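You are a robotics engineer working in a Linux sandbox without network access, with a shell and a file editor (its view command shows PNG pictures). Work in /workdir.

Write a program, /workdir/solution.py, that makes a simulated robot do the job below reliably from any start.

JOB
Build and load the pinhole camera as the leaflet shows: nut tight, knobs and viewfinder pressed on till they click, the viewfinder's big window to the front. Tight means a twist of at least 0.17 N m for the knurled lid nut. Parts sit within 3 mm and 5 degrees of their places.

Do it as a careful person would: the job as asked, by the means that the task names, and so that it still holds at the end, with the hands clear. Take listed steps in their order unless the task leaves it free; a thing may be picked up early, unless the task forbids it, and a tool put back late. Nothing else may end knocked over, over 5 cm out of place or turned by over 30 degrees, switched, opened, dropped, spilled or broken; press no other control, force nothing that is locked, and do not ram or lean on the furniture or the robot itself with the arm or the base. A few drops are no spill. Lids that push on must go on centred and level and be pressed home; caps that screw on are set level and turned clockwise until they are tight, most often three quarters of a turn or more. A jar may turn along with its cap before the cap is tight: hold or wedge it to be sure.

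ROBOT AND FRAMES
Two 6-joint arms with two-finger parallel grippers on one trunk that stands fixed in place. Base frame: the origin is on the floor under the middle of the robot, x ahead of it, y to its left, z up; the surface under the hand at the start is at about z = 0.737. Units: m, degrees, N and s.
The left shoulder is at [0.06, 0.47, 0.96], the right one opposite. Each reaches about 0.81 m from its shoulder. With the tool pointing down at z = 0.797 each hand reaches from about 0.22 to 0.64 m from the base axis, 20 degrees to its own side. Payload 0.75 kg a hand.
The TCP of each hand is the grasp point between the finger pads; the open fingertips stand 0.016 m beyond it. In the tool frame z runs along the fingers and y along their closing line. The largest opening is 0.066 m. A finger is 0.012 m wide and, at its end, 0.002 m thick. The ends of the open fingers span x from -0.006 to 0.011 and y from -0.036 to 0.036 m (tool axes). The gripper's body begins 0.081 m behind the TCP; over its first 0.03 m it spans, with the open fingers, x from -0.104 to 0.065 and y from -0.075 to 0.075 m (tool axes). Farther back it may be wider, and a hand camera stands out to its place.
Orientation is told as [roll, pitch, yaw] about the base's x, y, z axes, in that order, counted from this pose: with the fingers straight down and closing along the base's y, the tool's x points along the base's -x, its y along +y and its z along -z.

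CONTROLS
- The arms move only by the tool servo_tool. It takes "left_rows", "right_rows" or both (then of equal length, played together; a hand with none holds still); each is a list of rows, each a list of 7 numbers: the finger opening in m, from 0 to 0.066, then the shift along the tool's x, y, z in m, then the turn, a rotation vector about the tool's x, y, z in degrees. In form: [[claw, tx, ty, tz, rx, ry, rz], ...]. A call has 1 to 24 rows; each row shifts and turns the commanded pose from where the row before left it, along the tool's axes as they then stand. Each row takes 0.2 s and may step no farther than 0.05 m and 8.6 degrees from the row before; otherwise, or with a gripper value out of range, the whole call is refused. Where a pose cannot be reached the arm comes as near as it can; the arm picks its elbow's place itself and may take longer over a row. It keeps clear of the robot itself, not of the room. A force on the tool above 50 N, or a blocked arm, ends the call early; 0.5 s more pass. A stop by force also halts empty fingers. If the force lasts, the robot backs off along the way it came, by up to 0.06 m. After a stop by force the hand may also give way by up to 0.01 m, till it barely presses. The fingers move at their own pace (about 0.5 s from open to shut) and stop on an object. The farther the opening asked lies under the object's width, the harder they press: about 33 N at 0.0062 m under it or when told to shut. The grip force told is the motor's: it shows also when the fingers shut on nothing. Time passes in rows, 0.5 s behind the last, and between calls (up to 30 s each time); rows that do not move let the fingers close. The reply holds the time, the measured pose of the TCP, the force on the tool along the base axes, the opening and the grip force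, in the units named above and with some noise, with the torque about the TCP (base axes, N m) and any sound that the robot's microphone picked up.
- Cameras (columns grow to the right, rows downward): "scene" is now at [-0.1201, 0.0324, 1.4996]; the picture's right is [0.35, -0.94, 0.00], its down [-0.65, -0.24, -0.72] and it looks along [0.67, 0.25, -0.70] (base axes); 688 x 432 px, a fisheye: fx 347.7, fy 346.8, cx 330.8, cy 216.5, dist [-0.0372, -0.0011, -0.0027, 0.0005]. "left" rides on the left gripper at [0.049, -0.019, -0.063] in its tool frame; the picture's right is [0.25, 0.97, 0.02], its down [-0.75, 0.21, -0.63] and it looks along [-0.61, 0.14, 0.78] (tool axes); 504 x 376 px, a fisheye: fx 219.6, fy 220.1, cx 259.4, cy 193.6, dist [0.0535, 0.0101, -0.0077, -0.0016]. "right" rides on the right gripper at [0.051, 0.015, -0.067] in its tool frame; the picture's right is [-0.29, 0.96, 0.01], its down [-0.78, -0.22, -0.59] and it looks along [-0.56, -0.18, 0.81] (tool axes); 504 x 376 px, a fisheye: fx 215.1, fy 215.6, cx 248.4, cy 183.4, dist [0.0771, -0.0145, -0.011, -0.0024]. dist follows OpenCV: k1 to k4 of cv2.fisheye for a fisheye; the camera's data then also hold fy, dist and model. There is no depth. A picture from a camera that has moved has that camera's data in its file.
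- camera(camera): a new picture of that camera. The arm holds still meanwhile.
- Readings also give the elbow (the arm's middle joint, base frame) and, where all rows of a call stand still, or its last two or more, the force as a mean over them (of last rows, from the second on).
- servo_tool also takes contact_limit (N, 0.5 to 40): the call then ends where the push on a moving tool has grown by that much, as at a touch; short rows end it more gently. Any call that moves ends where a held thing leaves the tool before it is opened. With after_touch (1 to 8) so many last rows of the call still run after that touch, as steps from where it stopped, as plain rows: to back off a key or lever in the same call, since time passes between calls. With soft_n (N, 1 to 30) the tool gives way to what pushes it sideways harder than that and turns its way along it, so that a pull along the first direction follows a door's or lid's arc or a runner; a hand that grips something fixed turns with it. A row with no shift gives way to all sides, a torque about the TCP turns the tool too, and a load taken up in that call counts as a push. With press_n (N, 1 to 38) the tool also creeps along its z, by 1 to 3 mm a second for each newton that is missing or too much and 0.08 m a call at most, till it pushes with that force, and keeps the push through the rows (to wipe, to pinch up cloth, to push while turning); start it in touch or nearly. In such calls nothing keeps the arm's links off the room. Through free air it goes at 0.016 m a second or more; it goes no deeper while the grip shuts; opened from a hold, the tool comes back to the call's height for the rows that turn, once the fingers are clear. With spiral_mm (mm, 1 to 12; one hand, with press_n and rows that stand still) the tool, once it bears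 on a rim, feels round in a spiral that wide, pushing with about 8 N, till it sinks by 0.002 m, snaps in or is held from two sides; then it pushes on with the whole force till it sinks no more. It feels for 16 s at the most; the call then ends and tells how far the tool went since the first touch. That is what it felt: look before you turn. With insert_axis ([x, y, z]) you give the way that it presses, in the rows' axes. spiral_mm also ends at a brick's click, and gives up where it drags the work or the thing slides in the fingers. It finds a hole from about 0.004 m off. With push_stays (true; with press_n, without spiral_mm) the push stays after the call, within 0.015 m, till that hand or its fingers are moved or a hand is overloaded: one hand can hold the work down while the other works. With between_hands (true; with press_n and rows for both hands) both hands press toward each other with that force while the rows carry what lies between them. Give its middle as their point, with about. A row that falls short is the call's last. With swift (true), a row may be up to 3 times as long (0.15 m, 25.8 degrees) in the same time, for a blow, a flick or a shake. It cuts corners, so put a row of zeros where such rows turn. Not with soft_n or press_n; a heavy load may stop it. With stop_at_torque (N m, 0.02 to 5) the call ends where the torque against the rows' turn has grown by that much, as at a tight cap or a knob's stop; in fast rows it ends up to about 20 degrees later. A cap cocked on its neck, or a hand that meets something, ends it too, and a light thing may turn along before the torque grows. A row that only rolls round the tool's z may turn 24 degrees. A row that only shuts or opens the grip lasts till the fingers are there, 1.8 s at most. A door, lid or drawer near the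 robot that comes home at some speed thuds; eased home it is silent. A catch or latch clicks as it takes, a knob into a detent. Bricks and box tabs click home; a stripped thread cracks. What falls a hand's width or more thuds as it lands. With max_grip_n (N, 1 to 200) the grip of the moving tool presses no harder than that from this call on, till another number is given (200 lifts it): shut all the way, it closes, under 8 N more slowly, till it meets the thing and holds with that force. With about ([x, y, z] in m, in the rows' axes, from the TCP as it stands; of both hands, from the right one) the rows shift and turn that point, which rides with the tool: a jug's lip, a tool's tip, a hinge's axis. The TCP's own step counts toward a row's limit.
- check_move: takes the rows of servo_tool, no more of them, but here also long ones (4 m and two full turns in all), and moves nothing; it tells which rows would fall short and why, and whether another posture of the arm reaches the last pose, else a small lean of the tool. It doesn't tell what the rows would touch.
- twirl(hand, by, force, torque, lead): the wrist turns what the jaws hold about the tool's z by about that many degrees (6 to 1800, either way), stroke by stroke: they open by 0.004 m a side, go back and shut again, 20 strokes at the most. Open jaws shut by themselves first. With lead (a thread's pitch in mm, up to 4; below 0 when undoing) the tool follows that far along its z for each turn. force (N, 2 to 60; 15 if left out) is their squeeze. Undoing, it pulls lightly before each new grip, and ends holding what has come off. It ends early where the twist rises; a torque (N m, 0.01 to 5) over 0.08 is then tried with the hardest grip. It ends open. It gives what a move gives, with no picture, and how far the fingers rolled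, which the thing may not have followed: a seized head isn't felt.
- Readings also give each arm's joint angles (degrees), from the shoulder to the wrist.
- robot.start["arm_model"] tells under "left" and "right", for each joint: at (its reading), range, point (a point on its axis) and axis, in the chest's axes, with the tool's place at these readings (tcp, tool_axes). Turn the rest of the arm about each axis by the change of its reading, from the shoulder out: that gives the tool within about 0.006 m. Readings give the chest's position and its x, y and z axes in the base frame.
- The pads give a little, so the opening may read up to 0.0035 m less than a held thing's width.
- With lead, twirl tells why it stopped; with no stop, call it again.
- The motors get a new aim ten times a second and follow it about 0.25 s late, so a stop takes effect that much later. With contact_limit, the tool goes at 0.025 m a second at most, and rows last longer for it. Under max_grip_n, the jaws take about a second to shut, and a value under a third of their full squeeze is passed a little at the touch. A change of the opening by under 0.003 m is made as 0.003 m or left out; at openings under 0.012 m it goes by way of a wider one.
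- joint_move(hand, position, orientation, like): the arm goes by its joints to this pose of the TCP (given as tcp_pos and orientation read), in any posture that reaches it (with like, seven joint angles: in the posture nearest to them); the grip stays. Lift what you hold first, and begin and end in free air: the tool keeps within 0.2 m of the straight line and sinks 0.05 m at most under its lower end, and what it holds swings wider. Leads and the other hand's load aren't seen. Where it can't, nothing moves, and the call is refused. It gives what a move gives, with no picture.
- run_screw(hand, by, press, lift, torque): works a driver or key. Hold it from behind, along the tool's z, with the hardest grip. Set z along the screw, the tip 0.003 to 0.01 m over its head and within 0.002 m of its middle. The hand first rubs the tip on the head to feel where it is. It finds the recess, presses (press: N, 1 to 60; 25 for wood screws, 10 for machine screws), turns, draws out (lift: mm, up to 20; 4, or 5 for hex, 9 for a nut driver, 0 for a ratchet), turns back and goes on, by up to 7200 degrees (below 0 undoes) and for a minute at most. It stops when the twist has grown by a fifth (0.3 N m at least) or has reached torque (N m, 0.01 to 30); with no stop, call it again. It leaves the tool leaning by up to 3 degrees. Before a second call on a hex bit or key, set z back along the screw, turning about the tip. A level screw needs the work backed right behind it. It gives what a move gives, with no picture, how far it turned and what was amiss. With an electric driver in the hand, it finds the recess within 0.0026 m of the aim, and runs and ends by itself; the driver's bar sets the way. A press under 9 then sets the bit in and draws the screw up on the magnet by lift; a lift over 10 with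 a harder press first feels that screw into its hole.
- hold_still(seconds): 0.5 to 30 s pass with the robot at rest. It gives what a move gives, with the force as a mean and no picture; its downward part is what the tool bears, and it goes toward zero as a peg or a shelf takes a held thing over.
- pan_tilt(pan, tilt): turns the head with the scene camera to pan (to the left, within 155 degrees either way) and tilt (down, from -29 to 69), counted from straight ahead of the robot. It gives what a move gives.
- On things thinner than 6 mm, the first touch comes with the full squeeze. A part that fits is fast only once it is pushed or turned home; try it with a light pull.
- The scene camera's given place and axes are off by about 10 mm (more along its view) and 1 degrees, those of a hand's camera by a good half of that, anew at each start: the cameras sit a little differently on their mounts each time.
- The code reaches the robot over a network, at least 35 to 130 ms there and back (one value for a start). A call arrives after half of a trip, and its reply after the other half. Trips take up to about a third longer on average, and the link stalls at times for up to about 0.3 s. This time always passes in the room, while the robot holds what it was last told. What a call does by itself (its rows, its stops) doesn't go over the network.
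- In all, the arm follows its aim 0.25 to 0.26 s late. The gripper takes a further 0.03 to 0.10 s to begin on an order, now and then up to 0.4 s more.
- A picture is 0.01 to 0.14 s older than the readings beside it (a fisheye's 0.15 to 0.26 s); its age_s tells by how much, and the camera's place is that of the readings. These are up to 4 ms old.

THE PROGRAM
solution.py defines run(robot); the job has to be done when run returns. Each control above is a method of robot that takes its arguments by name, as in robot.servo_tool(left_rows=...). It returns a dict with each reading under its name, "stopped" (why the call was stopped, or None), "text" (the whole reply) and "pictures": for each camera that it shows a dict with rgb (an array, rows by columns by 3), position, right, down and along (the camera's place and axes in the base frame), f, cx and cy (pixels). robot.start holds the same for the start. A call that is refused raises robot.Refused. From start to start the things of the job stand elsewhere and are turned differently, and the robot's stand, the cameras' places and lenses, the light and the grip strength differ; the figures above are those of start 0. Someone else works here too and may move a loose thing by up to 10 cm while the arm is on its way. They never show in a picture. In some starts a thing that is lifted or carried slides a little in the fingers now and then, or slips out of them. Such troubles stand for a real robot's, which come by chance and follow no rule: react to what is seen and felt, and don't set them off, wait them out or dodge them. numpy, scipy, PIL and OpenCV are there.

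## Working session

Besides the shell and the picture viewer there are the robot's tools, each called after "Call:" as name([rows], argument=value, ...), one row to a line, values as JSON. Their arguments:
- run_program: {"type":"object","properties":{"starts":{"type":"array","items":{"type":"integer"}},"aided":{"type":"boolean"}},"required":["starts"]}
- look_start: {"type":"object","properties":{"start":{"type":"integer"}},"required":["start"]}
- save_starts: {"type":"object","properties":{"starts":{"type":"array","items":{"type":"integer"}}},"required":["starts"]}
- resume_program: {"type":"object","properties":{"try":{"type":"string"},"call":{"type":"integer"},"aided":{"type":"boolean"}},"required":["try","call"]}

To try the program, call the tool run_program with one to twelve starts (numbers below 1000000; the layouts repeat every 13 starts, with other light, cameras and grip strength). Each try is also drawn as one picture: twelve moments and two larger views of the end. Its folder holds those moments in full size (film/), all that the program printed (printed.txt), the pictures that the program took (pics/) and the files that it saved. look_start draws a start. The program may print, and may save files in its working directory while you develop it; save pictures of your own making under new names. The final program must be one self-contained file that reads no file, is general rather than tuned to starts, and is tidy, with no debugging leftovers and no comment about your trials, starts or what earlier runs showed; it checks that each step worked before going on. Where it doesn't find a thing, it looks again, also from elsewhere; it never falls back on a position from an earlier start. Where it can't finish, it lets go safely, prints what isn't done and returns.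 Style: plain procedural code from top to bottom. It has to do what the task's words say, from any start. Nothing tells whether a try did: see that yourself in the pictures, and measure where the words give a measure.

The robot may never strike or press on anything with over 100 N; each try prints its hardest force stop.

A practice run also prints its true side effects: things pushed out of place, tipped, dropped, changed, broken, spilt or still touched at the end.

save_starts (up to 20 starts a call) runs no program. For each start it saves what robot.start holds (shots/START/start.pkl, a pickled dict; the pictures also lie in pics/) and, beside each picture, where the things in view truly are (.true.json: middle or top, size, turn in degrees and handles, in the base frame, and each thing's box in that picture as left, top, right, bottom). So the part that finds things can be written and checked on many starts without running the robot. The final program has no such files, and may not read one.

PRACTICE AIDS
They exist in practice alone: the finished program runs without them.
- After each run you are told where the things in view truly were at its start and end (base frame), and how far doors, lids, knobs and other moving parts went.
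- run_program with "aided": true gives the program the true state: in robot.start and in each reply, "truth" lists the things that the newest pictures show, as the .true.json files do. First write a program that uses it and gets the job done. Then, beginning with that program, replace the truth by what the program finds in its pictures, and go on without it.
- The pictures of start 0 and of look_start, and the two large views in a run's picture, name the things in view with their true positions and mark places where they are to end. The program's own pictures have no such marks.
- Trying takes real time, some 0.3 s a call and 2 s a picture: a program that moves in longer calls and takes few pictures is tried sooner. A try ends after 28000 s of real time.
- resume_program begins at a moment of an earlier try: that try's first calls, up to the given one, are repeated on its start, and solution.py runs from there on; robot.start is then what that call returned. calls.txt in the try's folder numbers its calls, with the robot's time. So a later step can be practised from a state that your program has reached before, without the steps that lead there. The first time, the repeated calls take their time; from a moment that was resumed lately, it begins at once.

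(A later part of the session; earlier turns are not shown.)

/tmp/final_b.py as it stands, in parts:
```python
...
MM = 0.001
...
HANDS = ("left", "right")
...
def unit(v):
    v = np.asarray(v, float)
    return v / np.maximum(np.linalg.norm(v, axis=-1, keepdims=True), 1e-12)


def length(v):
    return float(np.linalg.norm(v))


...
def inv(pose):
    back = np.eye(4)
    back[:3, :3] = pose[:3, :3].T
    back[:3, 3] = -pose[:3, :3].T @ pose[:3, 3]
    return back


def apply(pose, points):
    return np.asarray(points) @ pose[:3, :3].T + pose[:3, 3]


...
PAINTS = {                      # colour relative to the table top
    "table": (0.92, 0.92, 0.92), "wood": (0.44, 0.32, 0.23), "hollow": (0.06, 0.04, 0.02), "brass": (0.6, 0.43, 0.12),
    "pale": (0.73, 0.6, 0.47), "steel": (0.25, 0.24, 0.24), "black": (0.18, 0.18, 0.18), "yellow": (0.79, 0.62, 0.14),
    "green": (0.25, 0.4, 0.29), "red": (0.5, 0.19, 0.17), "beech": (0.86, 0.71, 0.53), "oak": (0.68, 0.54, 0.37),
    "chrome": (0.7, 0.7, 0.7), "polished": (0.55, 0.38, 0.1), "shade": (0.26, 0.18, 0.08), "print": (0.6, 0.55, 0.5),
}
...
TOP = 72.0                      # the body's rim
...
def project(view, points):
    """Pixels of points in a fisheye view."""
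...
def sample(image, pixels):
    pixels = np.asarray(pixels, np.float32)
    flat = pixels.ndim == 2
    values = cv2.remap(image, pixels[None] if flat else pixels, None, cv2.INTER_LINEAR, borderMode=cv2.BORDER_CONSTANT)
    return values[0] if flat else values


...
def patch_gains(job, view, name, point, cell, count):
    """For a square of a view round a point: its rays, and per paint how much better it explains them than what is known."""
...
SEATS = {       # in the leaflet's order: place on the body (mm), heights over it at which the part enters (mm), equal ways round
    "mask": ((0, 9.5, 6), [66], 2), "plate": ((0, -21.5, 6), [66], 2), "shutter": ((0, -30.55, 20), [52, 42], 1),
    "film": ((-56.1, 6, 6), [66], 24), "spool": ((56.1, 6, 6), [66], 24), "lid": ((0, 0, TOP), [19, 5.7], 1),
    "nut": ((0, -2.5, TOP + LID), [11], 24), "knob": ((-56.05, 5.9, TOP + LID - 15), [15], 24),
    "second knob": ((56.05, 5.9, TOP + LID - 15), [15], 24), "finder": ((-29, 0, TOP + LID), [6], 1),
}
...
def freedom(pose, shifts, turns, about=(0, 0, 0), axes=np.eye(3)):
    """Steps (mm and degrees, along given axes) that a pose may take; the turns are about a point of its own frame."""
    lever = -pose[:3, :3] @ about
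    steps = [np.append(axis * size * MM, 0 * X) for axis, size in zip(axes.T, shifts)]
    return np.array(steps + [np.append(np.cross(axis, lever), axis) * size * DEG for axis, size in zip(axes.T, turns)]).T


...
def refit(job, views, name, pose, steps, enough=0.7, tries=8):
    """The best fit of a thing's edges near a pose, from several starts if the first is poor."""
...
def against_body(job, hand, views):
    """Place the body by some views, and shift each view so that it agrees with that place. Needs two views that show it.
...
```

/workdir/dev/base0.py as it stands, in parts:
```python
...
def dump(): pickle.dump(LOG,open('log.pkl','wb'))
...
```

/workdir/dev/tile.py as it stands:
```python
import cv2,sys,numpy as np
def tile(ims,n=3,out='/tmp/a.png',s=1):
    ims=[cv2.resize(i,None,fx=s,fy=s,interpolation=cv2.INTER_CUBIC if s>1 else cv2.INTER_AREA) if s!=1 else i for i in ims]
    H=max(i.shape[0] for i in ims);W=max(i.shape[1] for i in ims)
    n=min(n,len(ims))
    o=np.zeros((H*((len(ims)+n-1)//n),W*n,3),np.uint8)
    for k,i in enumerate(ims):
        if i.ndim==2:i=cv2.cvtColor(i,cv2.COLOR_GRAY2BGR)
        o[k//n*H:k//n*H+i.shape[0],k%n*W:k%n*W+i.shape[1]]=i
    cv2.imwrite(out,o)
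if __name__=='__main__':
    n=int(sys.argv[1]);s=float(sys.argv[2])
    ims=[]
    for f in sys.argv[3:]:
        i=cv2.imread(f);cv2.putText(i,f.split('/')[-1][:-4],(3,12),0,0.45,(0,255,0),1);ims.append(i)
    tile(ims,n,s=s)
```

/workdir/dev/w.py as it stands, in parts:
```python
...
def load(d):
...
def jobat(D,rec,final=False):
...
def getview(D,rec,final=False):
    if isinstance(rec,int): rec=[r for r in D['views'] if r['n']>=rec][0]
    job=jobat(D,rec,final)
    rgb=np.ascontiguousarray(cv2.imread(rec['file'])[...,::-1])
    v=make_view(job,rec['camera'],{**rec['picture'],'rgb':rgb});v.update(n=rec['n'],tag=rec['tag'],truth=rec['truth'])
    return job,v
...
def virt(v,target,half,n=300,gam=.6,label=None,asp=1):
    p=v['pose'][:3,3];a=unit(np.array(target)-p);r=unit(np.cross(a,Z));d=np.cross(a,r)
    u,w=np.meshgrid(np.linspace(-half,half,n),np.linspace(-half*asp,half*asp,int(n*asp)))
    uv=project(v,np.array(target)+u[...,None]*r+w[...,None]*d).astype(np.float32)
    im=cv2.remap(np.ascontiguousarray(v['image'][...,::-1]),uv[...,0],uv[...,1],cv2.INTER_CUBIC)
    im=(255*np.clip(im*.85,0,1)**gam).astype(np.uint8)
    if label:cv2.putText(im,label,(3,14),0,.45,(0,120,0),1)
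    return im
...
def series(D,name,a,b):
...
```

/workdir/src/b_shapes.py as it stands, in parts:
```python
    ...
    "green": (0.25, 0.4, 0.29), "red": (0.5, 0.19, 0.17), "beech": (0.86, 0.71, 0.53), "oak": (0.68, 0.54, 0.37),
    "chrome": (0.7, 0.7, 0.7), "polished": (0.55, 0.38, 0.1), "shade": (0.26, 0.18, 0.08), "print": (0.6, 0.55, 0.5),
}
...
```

```bash
cd /workdir; ./s 043 | sed 's/WRONG [a-z ]* [0-9]* mm -\?[0-9]* deg//g; s/@[0-9]*//g' | cut -c1-900; cat > dev/dropped.py <<'E'
exec(open('/workdir/dev/w.py').read())
ims=[]
for d in sorted(glob.glob('/workdir/runs/%s_start*'%sys.argv[1]),key=lambda d:int(d.split('start')[-1])):
    D=load(d);seen=set()
    for r in D['views']:
        if r['tag'] and r['tag'] not in seen:
            seen.add(r['tag']);job,v=getview(D,r)
            B=job['places']['body']
            ims.append(virt(v,apply(B,np.array([SEATS[r['tag'][8:]][0][0]*.5,-10,TOP])*MM),.085,210,label=d.split('start')[-1]+' %d '%r['n']+r['tag'][8:],asp=.8))
tile(ims,7)
E
python3 dev/dropped.py 043
```

```text
0: survey[] move:to fse MASK fs drop survey[plate] [] survey[plate] [] survey[ ] SKIPPED:plate fs drop survey[shutter] [] survey[shutter] [] survey[shutter] [] SKIPPED:shutter fs drop survey[shutter] [] fs STRAINED:left forget:body survey[shutter] [] s forget:body survey[ ] SKIPPED:film fs drop survey[ ] fs meeting:0.836 se SPOOL!![-1, 2, 0] y35 t180 f move:lid fs drop survey[ ] ff forget:lid survey[lid] [ ] survey[lid] [ ] END | Searching for the parts.
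The l
1: survey[ ] move:to fse MASK fs drop survey[plate] [ ] survey[plate] [ ] survey[plate] [ ] SKIPPED:plate fs drop survey[ ] f rake:shutter forget:shutter survey[ ] f rake:shutter forget:shutter survey[ ] SKIPPED:shutter fs drop survey[ ] fffs meeting:0.909 se FILM fse SPOOL fs drop survey[ ] f move:lid fse LID fse NUT fs drop survey[ ] fse STRAINED:left f forget:knob survey[ ] fse KNOB fs drop survey[  ] f forget:second survey[  ] f 1493{'heard': 'thud'} forget:second survey[ ] SKIPPED:second fs drop survey[ ] forget:finder survey[ ] forget:finder survey[ ] SKIPPED:finder END | Searching for the parts.
The l
2: survey[] move:second move:to fse MASK fs 254{'heard': 'thud'} drop survey[plate] [  ] survey[plate] [  ] survey[plate] [  ] SKIPPED:plate fs drop survey[plate shutter] [  ] survey[plate] [  ] f forget:shutter survey[plate] [  ] SKIPPED:shutter fs 772{'heard': 'thud'} drop survey[plate] [  ] fs meeting:0.883 se FILM fs drop survey[plate] [  ] fs meeting:0.855 se SPOOL f move:lid 1145LEFT STRAINED:right LOST:lid survey[plate] [  ] f move:lid fs drop survey[plate] [  ] fse LID f move:nut fse NUT fs meeting:0.629 s drop survey[plate] [] fse KNOB fs drop survey[ ] fsef forget:second survey[ ] fs meeting:0.909 se KNOB fs 1970LEFT STRAINED:left LOST:finder survey[ ] fse FINDER END | Searching for the parts.
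The l
3: survey[] move:film move:to fse MASK fse PLATE fse SHUTTER fs drop survey fs meeting:0.855 se 521{'left hand out of reach, approached as far as the arm can': "row 6 (row 6: the  STRAINED:left FILM!![0, 1, 0] y-81 t180 f 545{'left hand out of reach, approached as far as the arm can': "row 2 (row 2: the  STRAINED:left 548{'left hand out of reach, approached as far as the arm can': "row 2 (row 2: the  STRAINED:left s drop survey f forget:spool survey f forget:spool survey SKIPPED:spool fs drop survey[ ] f move:to move:spool forget:spool survey[] move:lid move:lid move:lid move:lid END | Searching for the parts.
The r
4: survey move:lid move:to fs drop survey[mask] survey[mask] survey[mask] SKIPPED:mask fs drop survey[mask plate] survey[mask plate] survey[mask plate] SKIPPED:plate fse SHUTTER fse FILM fs drop 872{'heard': 'thud'} survey[mask plate] fs meeting:0.883 se SPOOL!![2, -2, 0] y64 t0 fse LID f rake:nut forget:nut survey[mask plate] f move:nut forget:nut survey[plate] [] f move:nut ssssssss SKIPPED:nut f rake:knob STRAINED:right forget:knob survey[plate] [ ] f rake:knob forget:knob survey[plate] [] f rake:knob forget:knob survey[plate] [ ] SKIPPED:knob f forget:second survey[plate] [ ] f forget:second survey[  ] f forget:second survey[  ] SKIPPED:second fs 1716{'heard': 'thud'} drop survey[  ] move:finder f move:finder f move:finder f move:finder f move:finder f move:finder SKIPPED:finder END | Searching for the parts.
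The l
5: survey move:to fs drop survey[mask] survey[mask] survey[mask] SKIPPED:mask fs drop survey[mask] f rake:plate forget:plate survey[mask] fs meeting:0.895 se PLATE fs drop survey[mask] [] f rake:shutter forget:shutter survey[mask] f rake:shutter forget:shutter survey[mask] [] SKIPPED:shutter fse FILM fs STRAINED:left STRAINED:left essf forget:spool survey[mask] fse SPOOL f forget:lid survey[mask] fs 1428LEFT STRAINED:right LOST:lid survey[mask] fs meeting:0.854 s drop survey[mask] END | Searching for the parts.
The l
7: survey[ ] move:lid move:to fse MASK fs drop survey[plate] [ ] survey[plate] [ ] survey[plate] [ ] SKIPPED:plate fse SHUTTER fs drop survey[ ] fse FILM!![1, 2, 0] y-65 t180 fse SPOOL fse LID fs drop survey[ ] fse NUT fs drop survey[ ] fse KNOB fs drop survey[ ] fs meeting:0.637 s KNOB 1019{'left hand out of reach, approached as far as the arm can': 'row 1 (row 1: the  STRAINED:left fse FINDER END | Searching for the parts.
The l
9: survey[] move:to fse MASK fs drop survey[] fffff forget:plate survey[] fs meeting:0.934 se PLATE fse SHUTTER fse FILM fs drop survey fsfs meeting:0.91 se SPOOL f move:lid fse LID fs drop survey f move:nut forget:nut survey f forget:nut survey SKIPPED:nut fs drop survey f move:knob fsefseee 1220FORCE fsesf forget:knob survey f SKIPPED:knob fs meeting:0.854 s 1354{'heard': 'thud'} drop survey f forget:second survey[] f move:to STRAINED:left move:nut forget:nut survey[] SKIPPED:second fs drop survey[ ] f move:finder f move:finder forget:finder survey[ ] fs STRAINED:left forget:body survey[] SKIPPED:finder END | Searching for the parts.
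The l
```

View /tmp/a.png

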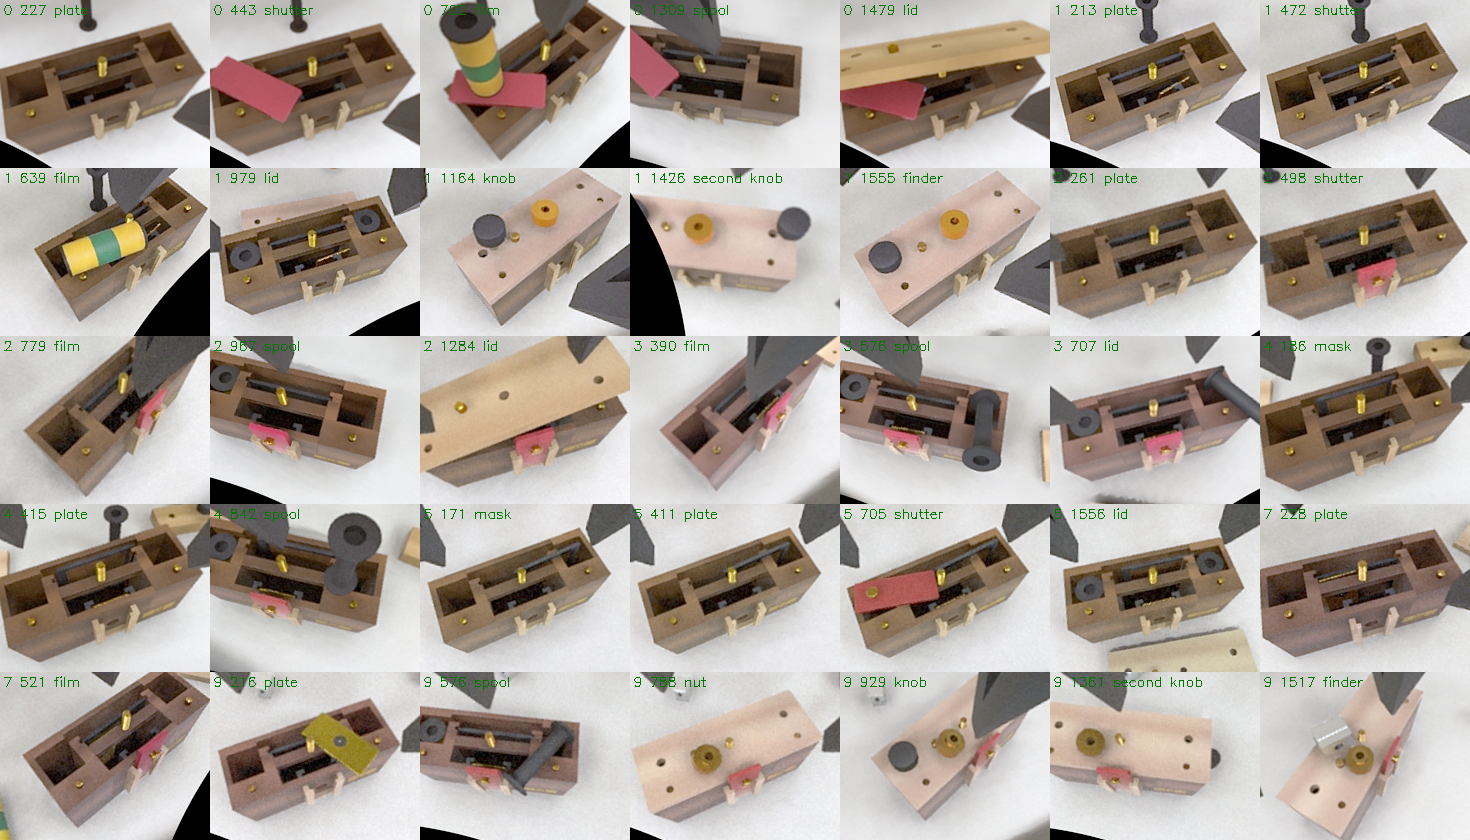

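```bash
cd /workdir && cat > /tmp/slips.py <<'E'
exec(open('/workdir/dev/w.py').read())
tot=0
for d in sorted(glob.glob('/workdir/runs/0[1-4]*_start*')):
    if not os.path.exists(d+'/dev.pkl') or not os.path.exists(d+'/notes.txt'): continue
    txt=open(d+'/notes.txt').read()
    tot+=txt.count(' closed ')
    ns=[int(l.split()[0]) for l in txt.split('\n') if 'left the tool' in l]
    inj=[int(l.split()[0]) for l in txt.split('\n') if 'INJECTED' in l]
    ns=[n for n in ns if not any(abs(n-i)<4 for i in inj)]
    if not ns: continue
    try: D=pickle.load(open(d+'/dev.pkl','rb'))
    except Exception as e: continue
    for n in ns:
        cl=[l for l in txt.split('\n') if ' closed ' in l and int(l.split()[0])<=n]
        if not cl: continue
        n0=int(cl[-1].split()[0]);name=cl[-1].split()[2]
        c=[c for c in D['calls'] if c[0]==n][0];hand=[k for k in c[2] if 'rows' in k][0].split('_')[0]
        P=np.array([x[3][hand+'_tcp_pos'] for x in D['calls'] if n0<=x[0]<=n and hand+'_tcp_pos' in x[3]]);T=[x[3]['clock'] for x in D['calls'] if n0<=x[0]<=n and 'clock' in x[3]]
        job=[v for v in D['views'] if v['n']<=n][-1]['job'];B=job['places'].get('body')
        print(d.split('/')[-1],name,'calls',n-n0,'t %.0f'%(T[-1]-T[0]),'path %.0f'%(np.linalg.norm(np.diff(P,axis=0),axis=1).sum()/MM),'from',np.round((P[-1]-P[0])/MM),'to body',None if B is None else np.round(apply(inv(B),P[-1])/MM))
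print(tot)
E
python3 /tmp/slips.py
```

```text
021_start1 nut calls 82 t 207 path 372 from [-161.    7.   81.] to body [20.  0. 97.]
025_start10 nut calls 247 t 366 path 530 from [-135.   66.   82.] to body [ -2.   6. 102.]
025_start10 nut calls 306 t 445 path 677 from [-140.   64.   75.] to body [-1.  0. 96.]
025_start10 nut calls 587 t 835 path 1191 from [-172.   54.   76.] to body [ -7. -14.  96.]
025_start12 lid calls 2 t 5 path 129 from [ -1.  -0. 129.] to body [326. 294. 152.]
025_start4 plate calls 1 t 2 path 29 from [ 0.  0. 28.] to body [-339.  330.  104.]
025_start4 nut calls 274 t 400 path 564 from [-55. 197.  80.] to body [16.  3. 96.]
025_start4 nut calls 284 t 414 path 581 from [-62. 202.  86.] to body [  9.  -2. 102.]
025_start4 nut calls 389 t 571 path 861 from [-68. 192.  86.] to body [ 13.   4. 102.]
026_start0 nut calls 2 t 5 path 122 from [  2.  -3. 121.] to body [165. 296. 140.]
026_start2 body calls 3 t 5 path 64 from [-2. -2. 64.] to body None
026_start4 body calls 3 t 6 path 112 from [-15.   9. 110.] to body None
027_start14 mask calls 1 t 2 path 10 from [ 3. -2. 10.] to body [-177.  223.   30.]
027_start19 mask calls 2 t 8 path 458 from [-141. -387.  172.] to body [-37.  79. 189.]
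027_start20 shutter calls 32 t 78 path 752 from [ 51. -43.   3.] to body [-152.  102.   25.]
028_start50 lid calls 1 t 5 path 27 from [-0.  0. 27.] to body [445. 327.  44.]
029_start48 film calls 42 t 77 path 453 from [-330. -135.   84.] to body [-54.   2. 149.]
029_start50 lid calls 1 t 4 path 23 from [ 1. -0. 23.] to body [242.  37.  39.]
029_start54 mask calls 3 t 8 path 324 from [-127. -253.  129.] to body [  1.  12. 211.]
029_start56 mask calls 3 t 5 path 124 from [  1.  -1. 124.] to body [-346.  374.  204.]
029_start56 lid calls 2 t 6 path 126 from [  0.   1. 126.] to body [-202.   62.  143.]
029_start62 body calls 8 t 22 path 397 from [-213.  -89.   62.] to body None
031_start48 lid calls 1 t 3 path 21 from [ 1.  1. 21.] to body [170. -45.  37.]
031_start55 nut calls 1 t 4 path 22 from [-1.  1. 22.] to body [ 73. 197.  38.]
031_start60 mask calls 3 t 10 path 426 from [-130. -381.   78.] to body [ 15.   8. 152.]
031_start63 lid calls 2 t 6 path 121 from [  3.  58. 101.] to body [182.  48. 119.]
031_start64 body calls 8 t 19 path 302 from [-120.   77.   63.] to body None
033_start71 body calls 4 t 8 path 74 from [-4.  2. 74.] to body None
034_start94 shutter calls 2 t 5 path 72 from [-3. -1. 72.] to body [-309.  181.   99.]
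037_start35 plate calls 2 t 7 path 131 from [-39. -86.  72.] to body [-135.  189.   88.]
043_start2 lid calls 1 t 4 path 19 from [ 2.  1. 19.] to body [240. 264.  57.]
043_start2 finder calls 2 t 8 path 195 from [-101.  -95.  123.] to body [-46. 140. 147.]
043_start5 lid calls 3 t 10 path 255 from [-95. 188. 116.] to body [143. 113. 132.]
1865
```

```bash
cd /workdir && ./s 029 | grep -E "^(48|54):" | sed 's/WRONG [a-z ]* [0-9]* mm -\?[0-9]* deg//g' | cut -c1-260; ./s 031 | grep -E "^60:" | cut -c1-260; X='holder moved|place (slide|knob) holder|lies|rub|hover|nests'; ./n 043_0 440 520 "$X" | cut -c1-130; echo; ./n 043_3 570 660 "$X" | cut -c1-130; echo; ./n 043_9 780 890 "$X" | cut -c1-130; echo;  ./n 043_1 1420 1500 "$X" | cut -c1-130
```

```text
48: survey@87 move:to@87 fseese MASK@256 fse PLATE@305 fse SHUTTER@363 fs 419LEFT STRAINED:left@420 LOST:film@442 survey@486 fs meeting:0.776@506 se FILM@581 fse SPOOL@645 move:lid@645 fse LID@716 fse NUT@768 STRAINED:right@779 STRAINED:right@780 STRAINED:righ
54: survey@111 move:second@111 move:to@131 fs 195LEFT STRAINED:left@196 LOST:mask@196 survey@265[mask] [] survey@336[mask] [] survey@413[mask] [] survey@479[ ] END@479 | 
60: survey@88[WRONG shutter 5 mm 179 deg WRONG finder 0 mm 177 deg] move:to@88 fs 168LEFT STRAINED:left@169 LOST:mask@169 survey@220[mask] [WRONG shutter 7 mm -179 deg WRONG finder 0 mm 177 deg] survey@276[mask] [WRONG shutter 5 mm 179 deg WRONG finder 0 mm 17
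443 DROPPED shutter TRUE off [-47.7 35.1 18] yaw -137 tilt 90
445 DROPPED shutter TRUE off [-47.7 35.1 18] yaw -137 tilt 90
473 spot [405 17 745.7] 30 2 None
478 spot [327.1 5.7 822] 159 2 None
482 spot [327.1 5.7 822] 159 2 None
488 spot [525 -250 745.7] 23 2 None
493 spot [563.5 -253.5 764.8] 89 2 None
499 spot [639 -151 745.7] 12.7 2 None
504 spot [527.7 300.2 762.7] 131 2 None
510 spot [597 -247 745.7] 26 2 None
519 spot [825 194 745.7] 31.3 2 None
519 survey ['shutter'] ['WRONG plate 169 mm 49 deg']

571 INJECTED spool [1.5 -1 21.1]
572 LOST spool
576 DROPPED spool TRUE off [0.6 -17.1 45.5] yaw -79 tilt 63
578 DROPPED spool TRUE off [0.6 -17.1 45.5] yaw -79 tilt 63
602 spot [294 -43 756.8] 25.3 2 None
607 spot [327.7 10 829.2] 151 2 ('spool', 0.49, 281, 0.0)
607 survey [] []
607 fetch spool ('right', 3.12, 47)
613 place spool 0.182 357 [13.2 3 -5.9] [0.2 -0.3 3.3]
613 forget spool None
615 DROPPED spool TRUE off [0.6 -17.1 45.5] yaw -79 tilt 63
617 DROPPED spool TRUE off [0.6 -17.1 45.5] yaw -79 tilt 63
640 spot [294 -40 756.8] 27.7 2 None
643 spot [327.7 10 829.2] 151 1 ('spool', 0.65, 487, 0.0)
643 survey [] []
643 fetch spool ('right', 3.14, 47)
649 place spool 0.21 325 [14 4.3 -5.4] [0.5 -0.7 4]
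649 forget spool None
651 DROPPED spool TRUE off [0.6 -17.1 45.5] yaw -79 tilt 63
653 DROPPED spool TRUE off [0.6 -17.1 45.5] yaw -79 tilt 63

783 INJECTED nut [-0.3 3.5 20.6]
784 LOST nut
788 DROPPED nut TRUE off [-20.8 -7.3 3.3] yaw -102 tilt 161
790 DROPPED nut TRUE off [-20.8 -7.3 3.3] yaw -102 tilt 161
812 spot [390 29 756.3] 24.6 2 None
817 spot [390 -25 756.3] 18 2 None
821 spot [336.9 -6.8 833.6] 145 2 ('nut', 0.67, 121, -0.3)
821 survey [] []
821 fetch nut None
821 move nut left 1.66 6.33 left
826 place nut 0.509 255 [-1.2 -1.8 1.3] [-0.5 -0.4 -13.5]
826 forget nut None
829 DROPPED nut TRUE off [-20.8 -7.3 3.3] yaw -102 tilt 161
831 DROPPED nut TRUE off [-20.8 -7.3 3.3] yaw -102 tilt 161
854 spot [399 29 756.3] 15 2 None
859 spot [336.9 -6.8 833.6] 145 2 ('nut', 0.72, 139, 0.9)
859 survey [] []
859 fetch nut ('left', 1.6, 11)
864 place nut 0.47 264 [-0.5 -2.5 0.6] [-0.2 0.2 0.7]
864 forget nut None
867 DROPPED nut TRUE off [-20.8 -7.3 3.3] yaw -102 tilt 161
869 DROPPED nut TRUE off [-20.8 -7.3 3.3] yaw -102 tilt 161

1421 INJECTED second knob [7.6 -8.4 19.3]
1422 LOST second knob
1426 DROPPED second knob TRUE off [11.6 -1.4 15.6] yaw 147 tilt 0
1428 DROPPED second knob TRUE off [11.6 -1.4 15.6] yaw 147 tilt 0
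1454 spot [330.8 0.3 827.1] 150 1 ('second knob', 0.9, 280, 0.4)
1454 survey [] ['WRONG finder 3 mm 179 deg' 'WRONG plate 389 mm -32 deg' 'WRONG second knob 15 mm 0 deg']
1454 fetch second knob ('left', 1.85, 50)
1458 place second knob 0.591 185 [-3.2 7.7 7.4] [1.1 -0.4 1.6]
1458 forget second knob None
1462 DROPPED second knob TRUE off [11.6 -1.4 15.6] yaw 147 tilt 0
1464 DROPPED second knob TRUE off [11.6 -1.4 15.6] yaw 147 tilt 0
1490 spot [330.8 0.3 827.1] 150 1 ('second knob', 0.85, 266, 0.4)
1490 survey [] ['WRONG finder 3 mm 179 deg' 'WRONG plate 389 mm -32 deg' 'WRONG second knob 16 mm 0 deg']
1490 fetch second knob ('left', 2.13, 49)
1493 REPLY servo_tool {'heard': 'thud'}
1495 place second knob 0.377 175 [-0.7 3.3 6.4] [0.3 0 7.8]
1495 forget second knob None
1498 DROPPED second knob TRUE off [41.7 40.1 -70.4] yaw -55 tilt 64
1500 DROPPED second knob TRUE off [41.7 40.1 -70.4] yaw -55 tilt 64
```

```bash
cd /workdir && cat > /tmp/m.py <<'E'
exec(open('/workdir/dev/w.py').read())
ims=[]
for run,n0 in(('029_54',196),('031_60',169),('043_4',186),('043_5',171)):
    D=load(run);c=[]
    job=jobat(D,D['views'][-1])
    for r in D['views']:
        if n0<=r['n']<n0+220 and r['camera']!='scene' and 'body' in r['job']['places']:
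            B=r['job']['places']['body'];p=apply(B,TOP*MM*Z);e=np.array(r['picture']['position'])
            if unit(p-e)@r['picture']['along']>.85: c.append((length(p-e),r['n'],r))
    for _,_,r in sorted(c)[:4]:
        job,v=getview(D,r);ims.append(virt(v,apply(job['places']['body'],TOP*MM*Z),.085,340,label=run+' %d'%r['n'],asp=.7))
    series(D,'mask',n0,n0+100)
tile(ims,4)
E
python3 /tmp/m.py; cat src/c_vision.py
```

```text
169 [ 2.   -9.77 46.43] yaw 144 tilt 56; 
186 [ 5.76 11.05 -0.04] yaw -180 tilt 1; 
171 [31.76  2.77  6.23] yaw -127 tilt 83; 
# ---------------------------------------------------------------- cameras and ray casting

def project(view, points):
    """Pixels of points in a fisheye view."""
    p = apply(inv(view["pose"]), points)
    off = np.hypot(p[..., 0], p[..., 1]) + 1e-12
    angle = np.arctan2(off, p[..., 2])
    bent = angle * np.polyval([*view["dist"][::-1], 1], np.minimum(angle, 1.4) ** 2) / off
    return np.stack([view["cx"] + view["f"] * bent * p[..., 0], view["cy"] + view["fy"] * bent * p[..., 1]], -1)


def rays(view, pixels):
    """Directions in which the pixels of a view look."""
    pixels = np.asarray(pixels, float)
    x = (pixels[..., 0] - view["cx"]) / view["f"]
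    y = (pixels[..., 1] - view["cy"]) / view["fy"]
    bent = np.hypot(x, y) + 1e-12
    table = np.linspace(0, 1.4, 300)
    angle = np.interp(bent, table * np.polyval([*view["dist"][::-1], 1], table ** 2), table)
    side = np.sin(angle) / bent
    return np.stack([x * side, y * side, np.cos(angle)], -1) @ view["pose"][:3, :3].T


def on_level(view, pixels, height):
    """Where the pixels' rays meet a level plane."""
    eye, way = view["pose"][:3, 3], rays(view, pixels)
    return eye + way * ((height - eye[2]) / np.minimum(way[..., 2:], -1e-3))


def sample(image, pixels):
    pixels = np.asarray(pixels, np.float32)
    flat = pixels.ndim == 2
    values = cv2.remap(image, pixels[None] if flat else pixels, None, cv2.INTER_LINEAR, borderMode=cv2.BORDER_CONSTANT)
    return values[0] if flat else values


def cast(shape, eye, ways):
    """Distance and paint of the first solid of a shape that each ray meets (inf and -1 for none)."""
    depth = np.full(len(ways), np.inf)
    paint = np.full(len(ways), -1)
    w = np.where(np.abs(ways) < 1e-9, 1e-9, ways).T.copy()
    for axis, low, high, colour in shape["solids"]:
        near, far = -np.inf, np.inf
        for k in range(3) if axis is None else [axis]:
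            a, b = (low[k] - eye[k]) / w[k], (high[k] - eye[k]) / w[k]
            near, far = np.maximum(near, np.minimum(a, b)), np.minimum(far, np.maximum(a, b))
        if axis is not None:
            e, k = eye - (low + high) / 2, 3 - axis
            flat = w[0] ** 2 + w[k] ** 2
            middle = -(e[0] * w[0] + e[k] * w[k]) / flat
            square = middle ** 2 - (e[0] ** 2 + e[k] ** 2 - (high[0] - low[0]) ** 2 / 4) / flat
            half = np.where(square > 0, np.sqrt(np.abs(square)), -1.0)
            near, far = np.maximum(near, middle - half), np.minimum(far, middle + half)
        hit = (near < far) & (near > 0) & (near < depth)
        depth[hit], paint[hit] = near[hit], colour
    return depth, paint


def cast_all(view, placed, pixels):
    """Distance, paint and number of the nearest of several (shape, pose) pairs at each pixel."""
    eye, ways = view["pose"][:3, 3], rays(view, pixels)
    depth = np.full(len(ways), np.inf)
    paint = np.zeros(len(ways), int)
    owner = np.full(len(ways), -1)
    for number, (shape, pose) in enumerate(placed):
        middle = apply(pose, shape["middle"]) - eye
        close = np.flatnonzero(middle @ middle - (ways @ middle) ** 2 < shape["radius"] ** 2)
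        if len(close):
            d, p = cast(shape, apply(inv(pose), eye), ways[close] @ pose[:3, :3])
            nearer = d < depth[close]
            depth[close[nearer]], paint[close[nearer]], owner[close[nearer]] = d[nearer], p[nearer], number
    return depth, paint, owner


# ---------------------------------------------------------------- fitting a shape to the edges in a picture

def outline(view, shape, pose, others):
    """The edge points of a shape that should show in a view: points, picture normals, colour steps (zero for any)."""
    eye = apply(inv(pose), view["pose"][:3, 3])
    points, along = [shape["edge_points"]], [shape["edge_ways"]]
    for axis, low, high, _ in shape["solids"]:
        centre, radius = (low[:2] + high[:2]) / 2, (high[0] - low[0]) / 2
        away = length(eye[:2] - centre)
        heights = np.arange(low[2] + shape["spacing"] / 2, high[2], shape["spacing"])
        if axis == 2 and away > radius and len(heights):
            for sign in (-1, 1):
                a = heading(eye[:2] - centre) + sign * np.arccos(radius / away)
                points.append(np.append(centre + radius * np.array([np.cos(a), np.sin(a)]), 0) + heights[:, None] * Z)
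                along.append(np.tile(Z, (len(heights), 1)))
    points, along = np.vstack(points), np.vstack(along)
    pixels = project(view, apply(pose, points))
    normals = unit(project(view, apply(pose, points + 1e-4 * along)) - pixels)[:, ::-1] * (1, -1)
    fingers = ndimage.map_coordinates(view["fingers"], pixels.T[::-1], order=0, cval=np.inf)
    free = (sample(view["free"], pixels) > 0.99) & (fingers > np.linalg.norm(points - eye, axis=1) + 3 * MM)
    points, pixels, normals = points[free], pixels[free], normals[free]
    n = len(points)
    probes = np.vstack([pixels + k * normals for k in (-0.02, 0.02, -1.3, 1.3)])
    depth, paint, _ = (a.reshape(4, n) for a in cast_all(view, [(shape, pose), *others], probes))
    own = np.abs(depth[:2].min(0) - np.linalg.norm(points - eye, axis=1)) < 0.7 * MM
    step = COLOURS[paint[1]] - COLOURS[paint[0]]
    unknown = np.isin(paint[:2], GLOSSY).any(0) & ((np.linalg.norm(step, axis=1) < 0.62) | (paint[:2] == 0).any(0))
    unknown |= np.isfinite(fingers[free]) | ((paint[:2] == 0).sum(0) == 1) & ~in_work_area(on_level(view, pixels, view["table"]))
    shows = own & (unknown | (np.linalg.norm(step, axis=1) > 0.12)) & (paint[0] == paint[2]) & (paint[1] == paint[3])
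    return points[shows], normals[shows], np.where(unknown[:, None], 0, step)[shows]


def edge_peaks(view, pixels, normals, steps, reach):
    """Along each normal, the places (in pixels) and strengths of colour steps like the expected one."""
    offsets = np.arange(-reach - 1.5, reach + 1.75, 0.5)
    path = pixels[:, None] + offsets[:, None] * normals[:, None]
    sideways = (normals[:, ::-1] * (1, -1))[:, None]
    colour = sum(sample(view["image"], path + k * sideways) for k in (-1.2, 0, 1.2)) / 3
    slope = colour[:, 4:] + colour[:, 3:-1] - colour[:, 1:-3] - colour[:, :-4]
    size, whole = np.linalg.norm(steps, axis=1)[:, None], np.linalg.norm(slope, axis=2) + 1e-6
    match = np.where(size > 0, np.einsum("nkc,nc->nk", slope, steps) / np.maximum(size, 1e-6), whole)
    alike = np.clip(match / whole, 0, 1)[:, 1:-1]
    before, here, after = match[:, :-2], match[:, 1:-1], match[:, 2:]
    peak = (here > before) & (here >= after) & (sample(view["free"], path)[:, 3:-3] > 0.99)
    place = offsets[3:-3] + np.clip(0.25 * (after - before) / np.maximum(2 * here - before - after, 1e-9), -0.25, 0.25)
    strength = np.clip(np.where(size > 0, (here - 0.04) / (0.6 * size + 1e-6), (here - 0.07) / 0.2), 0, 1) * alike ** 2 * peak
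    best = np.argsort(-strength, axis=1)[:, :4]
    return np.take_along_axis(place, best, 1), np.take_along_axis(strength, best, 1)


def measure_edges(view, shape, pose, others, reach):
    """For each point of the outline: the edges near it, their strengths, and how it moves with the pose."""
    points, normals, steps = outline(view, shape, pose, others)
    if not len(points):
        return np.zeros((0, 4)), np.zeros((0, 4)), np.zeros((0, 6))
    world = apply(pose, points)
    pixels = project(view, world)
    pull = np.column_stack([np.sum((project(view, world + 1e-5 * e) - pixels) * normals, 1) / 1e-5 for e in (X, Y, Z)])
    return *edge_peaks(view, pixels, normals, steps, reach), np.hstack([pull, np.cross(world - pose[:3, 3], pull)])


def fit_edges(views, shape, pose, freedom, others=(), reaches=(8, 4, 2), centre=None):
    """Fit a shape's pose to views. The columns of freedom are the steps (one sigma each) it may take from centre.

    Gives the pose, the share of the outline that was found, and the information matrix of the fit."""
    centre = pose if centre is None else centre
    amount = np.linalg.lstsq(freedom, gap(centre, pose), rcond=None)[0]
    found = {"pose": pose, "share": 0.0, "count": 0, "information": np.zeros((6, 6))}
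    for reach in reaches:
        place, strength, full = (np.vstack(a) for a in zip(*(measure_edges(v, shape, pose, others, reach) for v in views)))
        if len(place) < 12:
            return {**found, "share": 0.0}
        slopes = full @ freedom
        worth = min(1.0, 150 / len(place)) / EDGE_NOISE ** 2
        change = np.zeros(len(amount))
        for width in reach * np.array([0.8, 0.6, 0.45, 0.35, 0.3, 0.3]):
            miss = place - (slopes @ change)[:, None]
            vote = strength * np.exp(-0.5 * (miss / width) ** 2)
            total = vote.sum(1)
            target = (vote * place).sum(1) / (total + 1e-9)
            weight = total / (total + 0.3) * worth / max(1.0, width) ** 2
            normal_matrix = slopes.T @ (slopes * weight[:, None]) + np.eye(len(amount))
            change = np.linalg.solve(normal_matrix, slopes.T @ (weight * target) - amount)
        amount = amount + change
        pose = moved(centre, freedom @ amount)
        miss = place - (slopes @ change)[:, None]
        hit = (np.minimum(2.5 * strength, 1) * np.exp(-0.5 * (miss / (0.8 if len(views) == 1 else 1.2)) ** 2)).max(1)
        found = {"pose": pose, "share": float(hit.mean()), "count": len(place), "information": full.T @ (full * weight[:, None])}
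    return found
```

View /tmp/a.png

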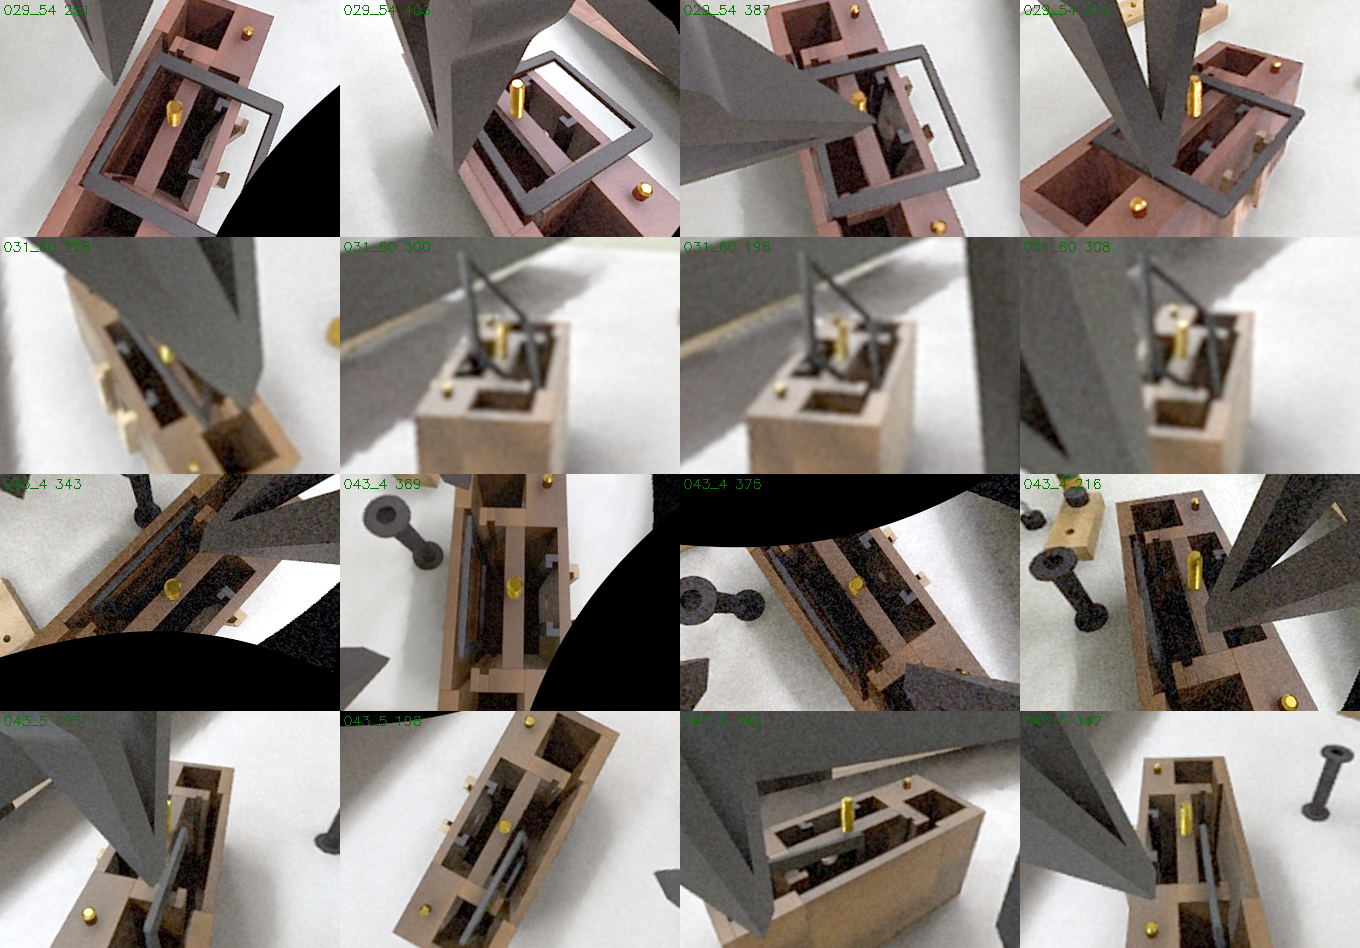

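```bash
cd /workdir && grep -n "def set_scale" -A16 src/e_look.py | cut -d- -f2-; cat > dev/onbody.py <<'E'
exec(open('/workdir/dev/w.py').read())
CASES=[('029_54',196,420,'mask'),('031_60',169,390,'mask'),('043_5',171,350,'mask'),('043_4',186,380,'mask'),('043_0',443,660,'shutter'),('043_5',705,760,'shutter'),('043_9',216,250,'plate'),
('043_1',639,690,'film'),('043_3',576,660,'spool'),('043_9',576,615,'spool'),('043_2',1284,1350,'lid'),('043_9',788,890,'nut'),('043_1',1426,1490,'second knob'),('043_9',1517,1555,'finder'),
('043_2',498,640,'shutter'),('043_4',415,600,'plate'),('043_1',213,420,'plate'),('043_0',227,400,'plate'),('043_2',779,830,'film'),('043_2',967,1020,'spool')]
def case(k,count=4):
    f='/tmp/case%d.pkl'%k
    if not os.path.exists(f):
        run,a,b,name=CASES[k];D=load(run);c=[]
        for r in D['views']:
            if a<=r['n']<b and r['camera']!='scene' and 'body' in r['job']['places']:
                B=r['job']['places']['body'];p=apply(B,TOP*MM*Z);e=np.array(r['picture']['position'])
                if unit(p-e)@r['picture']['along']>.85 and .15<length(p-e)<.3:
                    job,v=getview(D,r);px=project(v,apply(B,np.array([(x,y,TOP) for x in(-60,0,60) for y in(-25,25)])*MM))
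                    if sample(v['free'],px).mean()>.8 and np.isinf(ndimage.map_coordinates(v['fingers'],px.T[::-1],order=0)).mean()>.8: c.append((length(p-e),unit(p-e),v))
        c.sort(key=lambda x:x[0]);ch=[c[0]]
        while len(ch)<min(4,len(c)): ch.append(max(c,key=lambda x:min(length(x[1]-y[1]) for y in ch)))
        st=[r for r in D['views'] if r['n']>=a][0]
        pickle.dump((st,[x[2] for x in ch],name),open(f,'wb'))
    st,views,name=pickle.load(open(f,'rb'));job=jobat(None,st);job['places'].pop(name,None);job.setdefault('forgotten',[])
    for h in HANDS: job[h]['holds']=None
    return job,against_body(job,None,views[:count]),name
E
cat > /tmp/t.py <<'E'
exec(open('/workdir/dev/onbody.py').read())
from multiprocessing import Pool
def one(k):
    job,views,name=case(k);B=job['places']['body'];p=apply(B,TOP*MM*Z)
    g=patch_gains(job,views[0],name,p,.085/100,100)
    col={'mask':'black','spool':'black','second knob':'black','shutter':'red','plate':'brass','film':'yellow','lid':'beech','nut':'polished','finder':'chrome'}[name]
    a=g[1][list(PAINTS).index(col)];im=(255*np.clip(sample(views[0]['image'],project(views[0],views[0]['pose'][:3,3]+g[0]))[...,::-1]*.85,0,1)**.6).astype(np.uint8)
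    h=np.dstack([np.clip(-a,0,1),np.clip(a*1.5,0,1),np.clip(a*1.5,0,1)])*255
    im=np.hstack([im,h.astype(np.uint8)]).copy();cv2.putText(im,'%d %s %d'%(k,name,len(views)),(3,14),0,.5,(0,160,0),1);return im
cv2.setNumThreads(0)
tile(Pool(4).map(one,range(len(CASES))),4,s=.9)
E
nproc; time python3 /tmp/t.py
```

```text
157:def set_scale(job, scale):
    """Make all shapes at the kit's size; the body's includes the parts fitted on its outside."""
    body = SOLIDS["body"] + [(axis, np.add(low, SEATS[name][0]), np.add(high, SEATS[name][0]), paint)
                             for name in job["fitted"] if name not in INSIDE for axis, low, high, paint in SOLIDS[name]]
    job.update(scale=scale, shapes={name: make_shape(solids, scale) for name, solids in {**SOLIDS, "body": body}.items()})
    job["shapes"]["leaflet"] = make_shape(box(-510, 510, -10, 30, -10, 735, "print"), job["leaflet"][3])


# ---------------------------------------------------------------- what the program knows

TABLE = 0.74                    # about the table's height; the calibration finds it
UNKNOWN_HEIGHT = 0.075          # the arms keep this far over the table while they search it


def new_job(robot):
    """Everything that the program knows about the robot and the kit."""
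    job = {"robot": robot, "table": TABLE, "leaflet": (0.8, 0, 0, 0.42), "calibration": np.zeros(26), "sightings": [],
2multiprocessing.pool.RemoteTraceback: 
"""
Traceback (most recent call last):
  File "/tmp/t.py", line 4, in one
    job,views,name=case(k);B=job['places']['body'];p=apply(B,TOP*MM*Z)
                   ~~~~^^^
  File "<string>", line 15, in case
IndexError: list index out of range
"""

The above exception was the direct cause of the following exception:

Traceback (most recent call last):
  File "/tmp/t.py", line 11, in <module>
    tile(Pool(4).map(one,range(len(CASES))),4,s=.9)
         ~~~~~~~~~~~^^^^^^^^^^^^^^^^^^^^^^^
IndexError: list index out of range

real	0m14.609s
user	0m26.970s
sys	0m1.110s
```

View /tmp/a.png

```text
The path /tmp/a.png does not exist. Please provide a valid path.
```

```bash
cd /workdir && sed -i "s/if sample(v\['free'\],px).mean()>.8 and np.isinf(ndimage.map_coordinates(v\['fingers'\],px.T\[::-1\],order=0)).mean()>.8/if sample(v['free'],px).mean()>.6 and np.isinf(ndimage.map_coordinates(v['fingers'],px.T[::-1],order=0)).mean()>.45/; s/.15<length(p-e)<.3:/.13<length(p-e)<.3:/" dev/onbody.py && sed -i 's/Pool(4)/Pool(2)/' /tmp/t.py && rm -f /tmp/case*.pkl; time python3 /tmp/t.py 2>&1 | tail -5
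```

```text
    return self._map_async(func, iterable, mapstar, chunksize).get()
           ~~~~~~~~~~~~~~~~~~~~~~~~~~~~~~~~~~~~~~~~~~~~~~~~~~~~~~~^^
    raise self._value
IndexError: list index out of range
real	0m14.205s
user	0m25.388s
sys	0m0.716s
```

View /tmp/a.png

```text
The path /tmp/a.png does not exist. Please provide a valid path.
```

```bash
cd /workdir && ls /tmp/case*.pkl | tr '\n' ' '; python3 /tmp/t.py 2>&1 | sed -n 7,14p; cat > /tmp/u.py <<'E'
exec(open('/workdir/dev/onbody.py').read())
for k in range(len(CASES)):
    if os.path.exists('/tmp/case%d.pkl'%k):
        st,views,name=pickle.load(open('/tmp/case%d.pkl'%k,'rb'));job=jobat(None,st);job['places'].pop(name,None)
        B=job['places']['body']
        print(k,name,[(v['n'],round(refit(job,[v],'body',B,freedom(B,(3,3,2),(.5,.5,2),TOP*MM*Z))['share'],2)) for v in views])
E
python3 /tmp/u.py
```

```text
    return list(map(*args))
  File "/tmp/t.py", line 4, in one
    job,views,name=case(k);B=job['places']['body'];p=apply(B,TOP*MM*Z)
                   ~~~~^^^
  File "<string>", line 15, in case
IndexError: list index out of range
"""
0 mask [(387, 0.83), (406, 0.83), (356, 0.76), (384, 0.74)]
3 mask [(209, 0.89), (246, 0.76), (250, 0.9), (214, 0.81)]
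4 shutter [(596, 0.77), (550, 0.67), (556, 0.72), (476, 0.72)]
5 shutter [(707, 0.76), (742, 0.64), (732, 0.76), (752, 0.68)]
6 plate [(239, 0.75), (245, 0.71), (216, 0.76), (218, 0.78)]
7 film [(671, 0.63), (664, 0.67), (668, 0.74), (666, 0.66)]
8 spool [(613, 0.71), (643, 0.75), (602, 0.71), (576, 0.72)]
9 spool [(608, 0.76), (600, 0.7), (596, 0.76), (578, 0.81)]
10 lid [(1284, 0.33), (1319, 0.55), (1310, 0.25), (1314, 0.67)]
11 nut [(864, 0.92), (854, 0.89), (815, 0.88), (824, 0.91)]
12 second knob [(1464, 0.79), (1454, 0.87), (1428, 0.78)]
13 finder [(1549, 0.79), (1545, 0.9), (1547, 0.92), (1543, 0.76)]
14 shutter [(576, 0.87), (550, 0.85), (605, 0.88), (527, 0.82)]
15 plate [(526, 0.84), (560, 0.8), (570, 0.91), (441, 0.81)]
16 plate [(390, 0.89), (320, 0.72), (365, 0.89), (331, 0.91)]
17 plate [(259, 0.73), (263, 0.91), (238, 0.84), (356, 0.81)]
18 film [(779, 0.8), (829, 0.85), (805, 0.91), (781, 0.82)]
19 spool [(1004, 0.77), (969, 0.91), (997, 0.86), (967, 0.88)]
```

```bash
cd /workdir && sed -i "s/.13<length(p-e)<.3:/.13<length(p-e)<(.5 if k==1 else .3):/; s/@r\['picture'\]\['along'\]>.85/@r['picture']['along']>(.6 if k==1 else .85)/" dev/onbody.py; time python3 /tmp/t.py 2>&1 | tail -3
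```

```text
real	0m6.631s
user	0m12.344s
sys	0m0.344s
```

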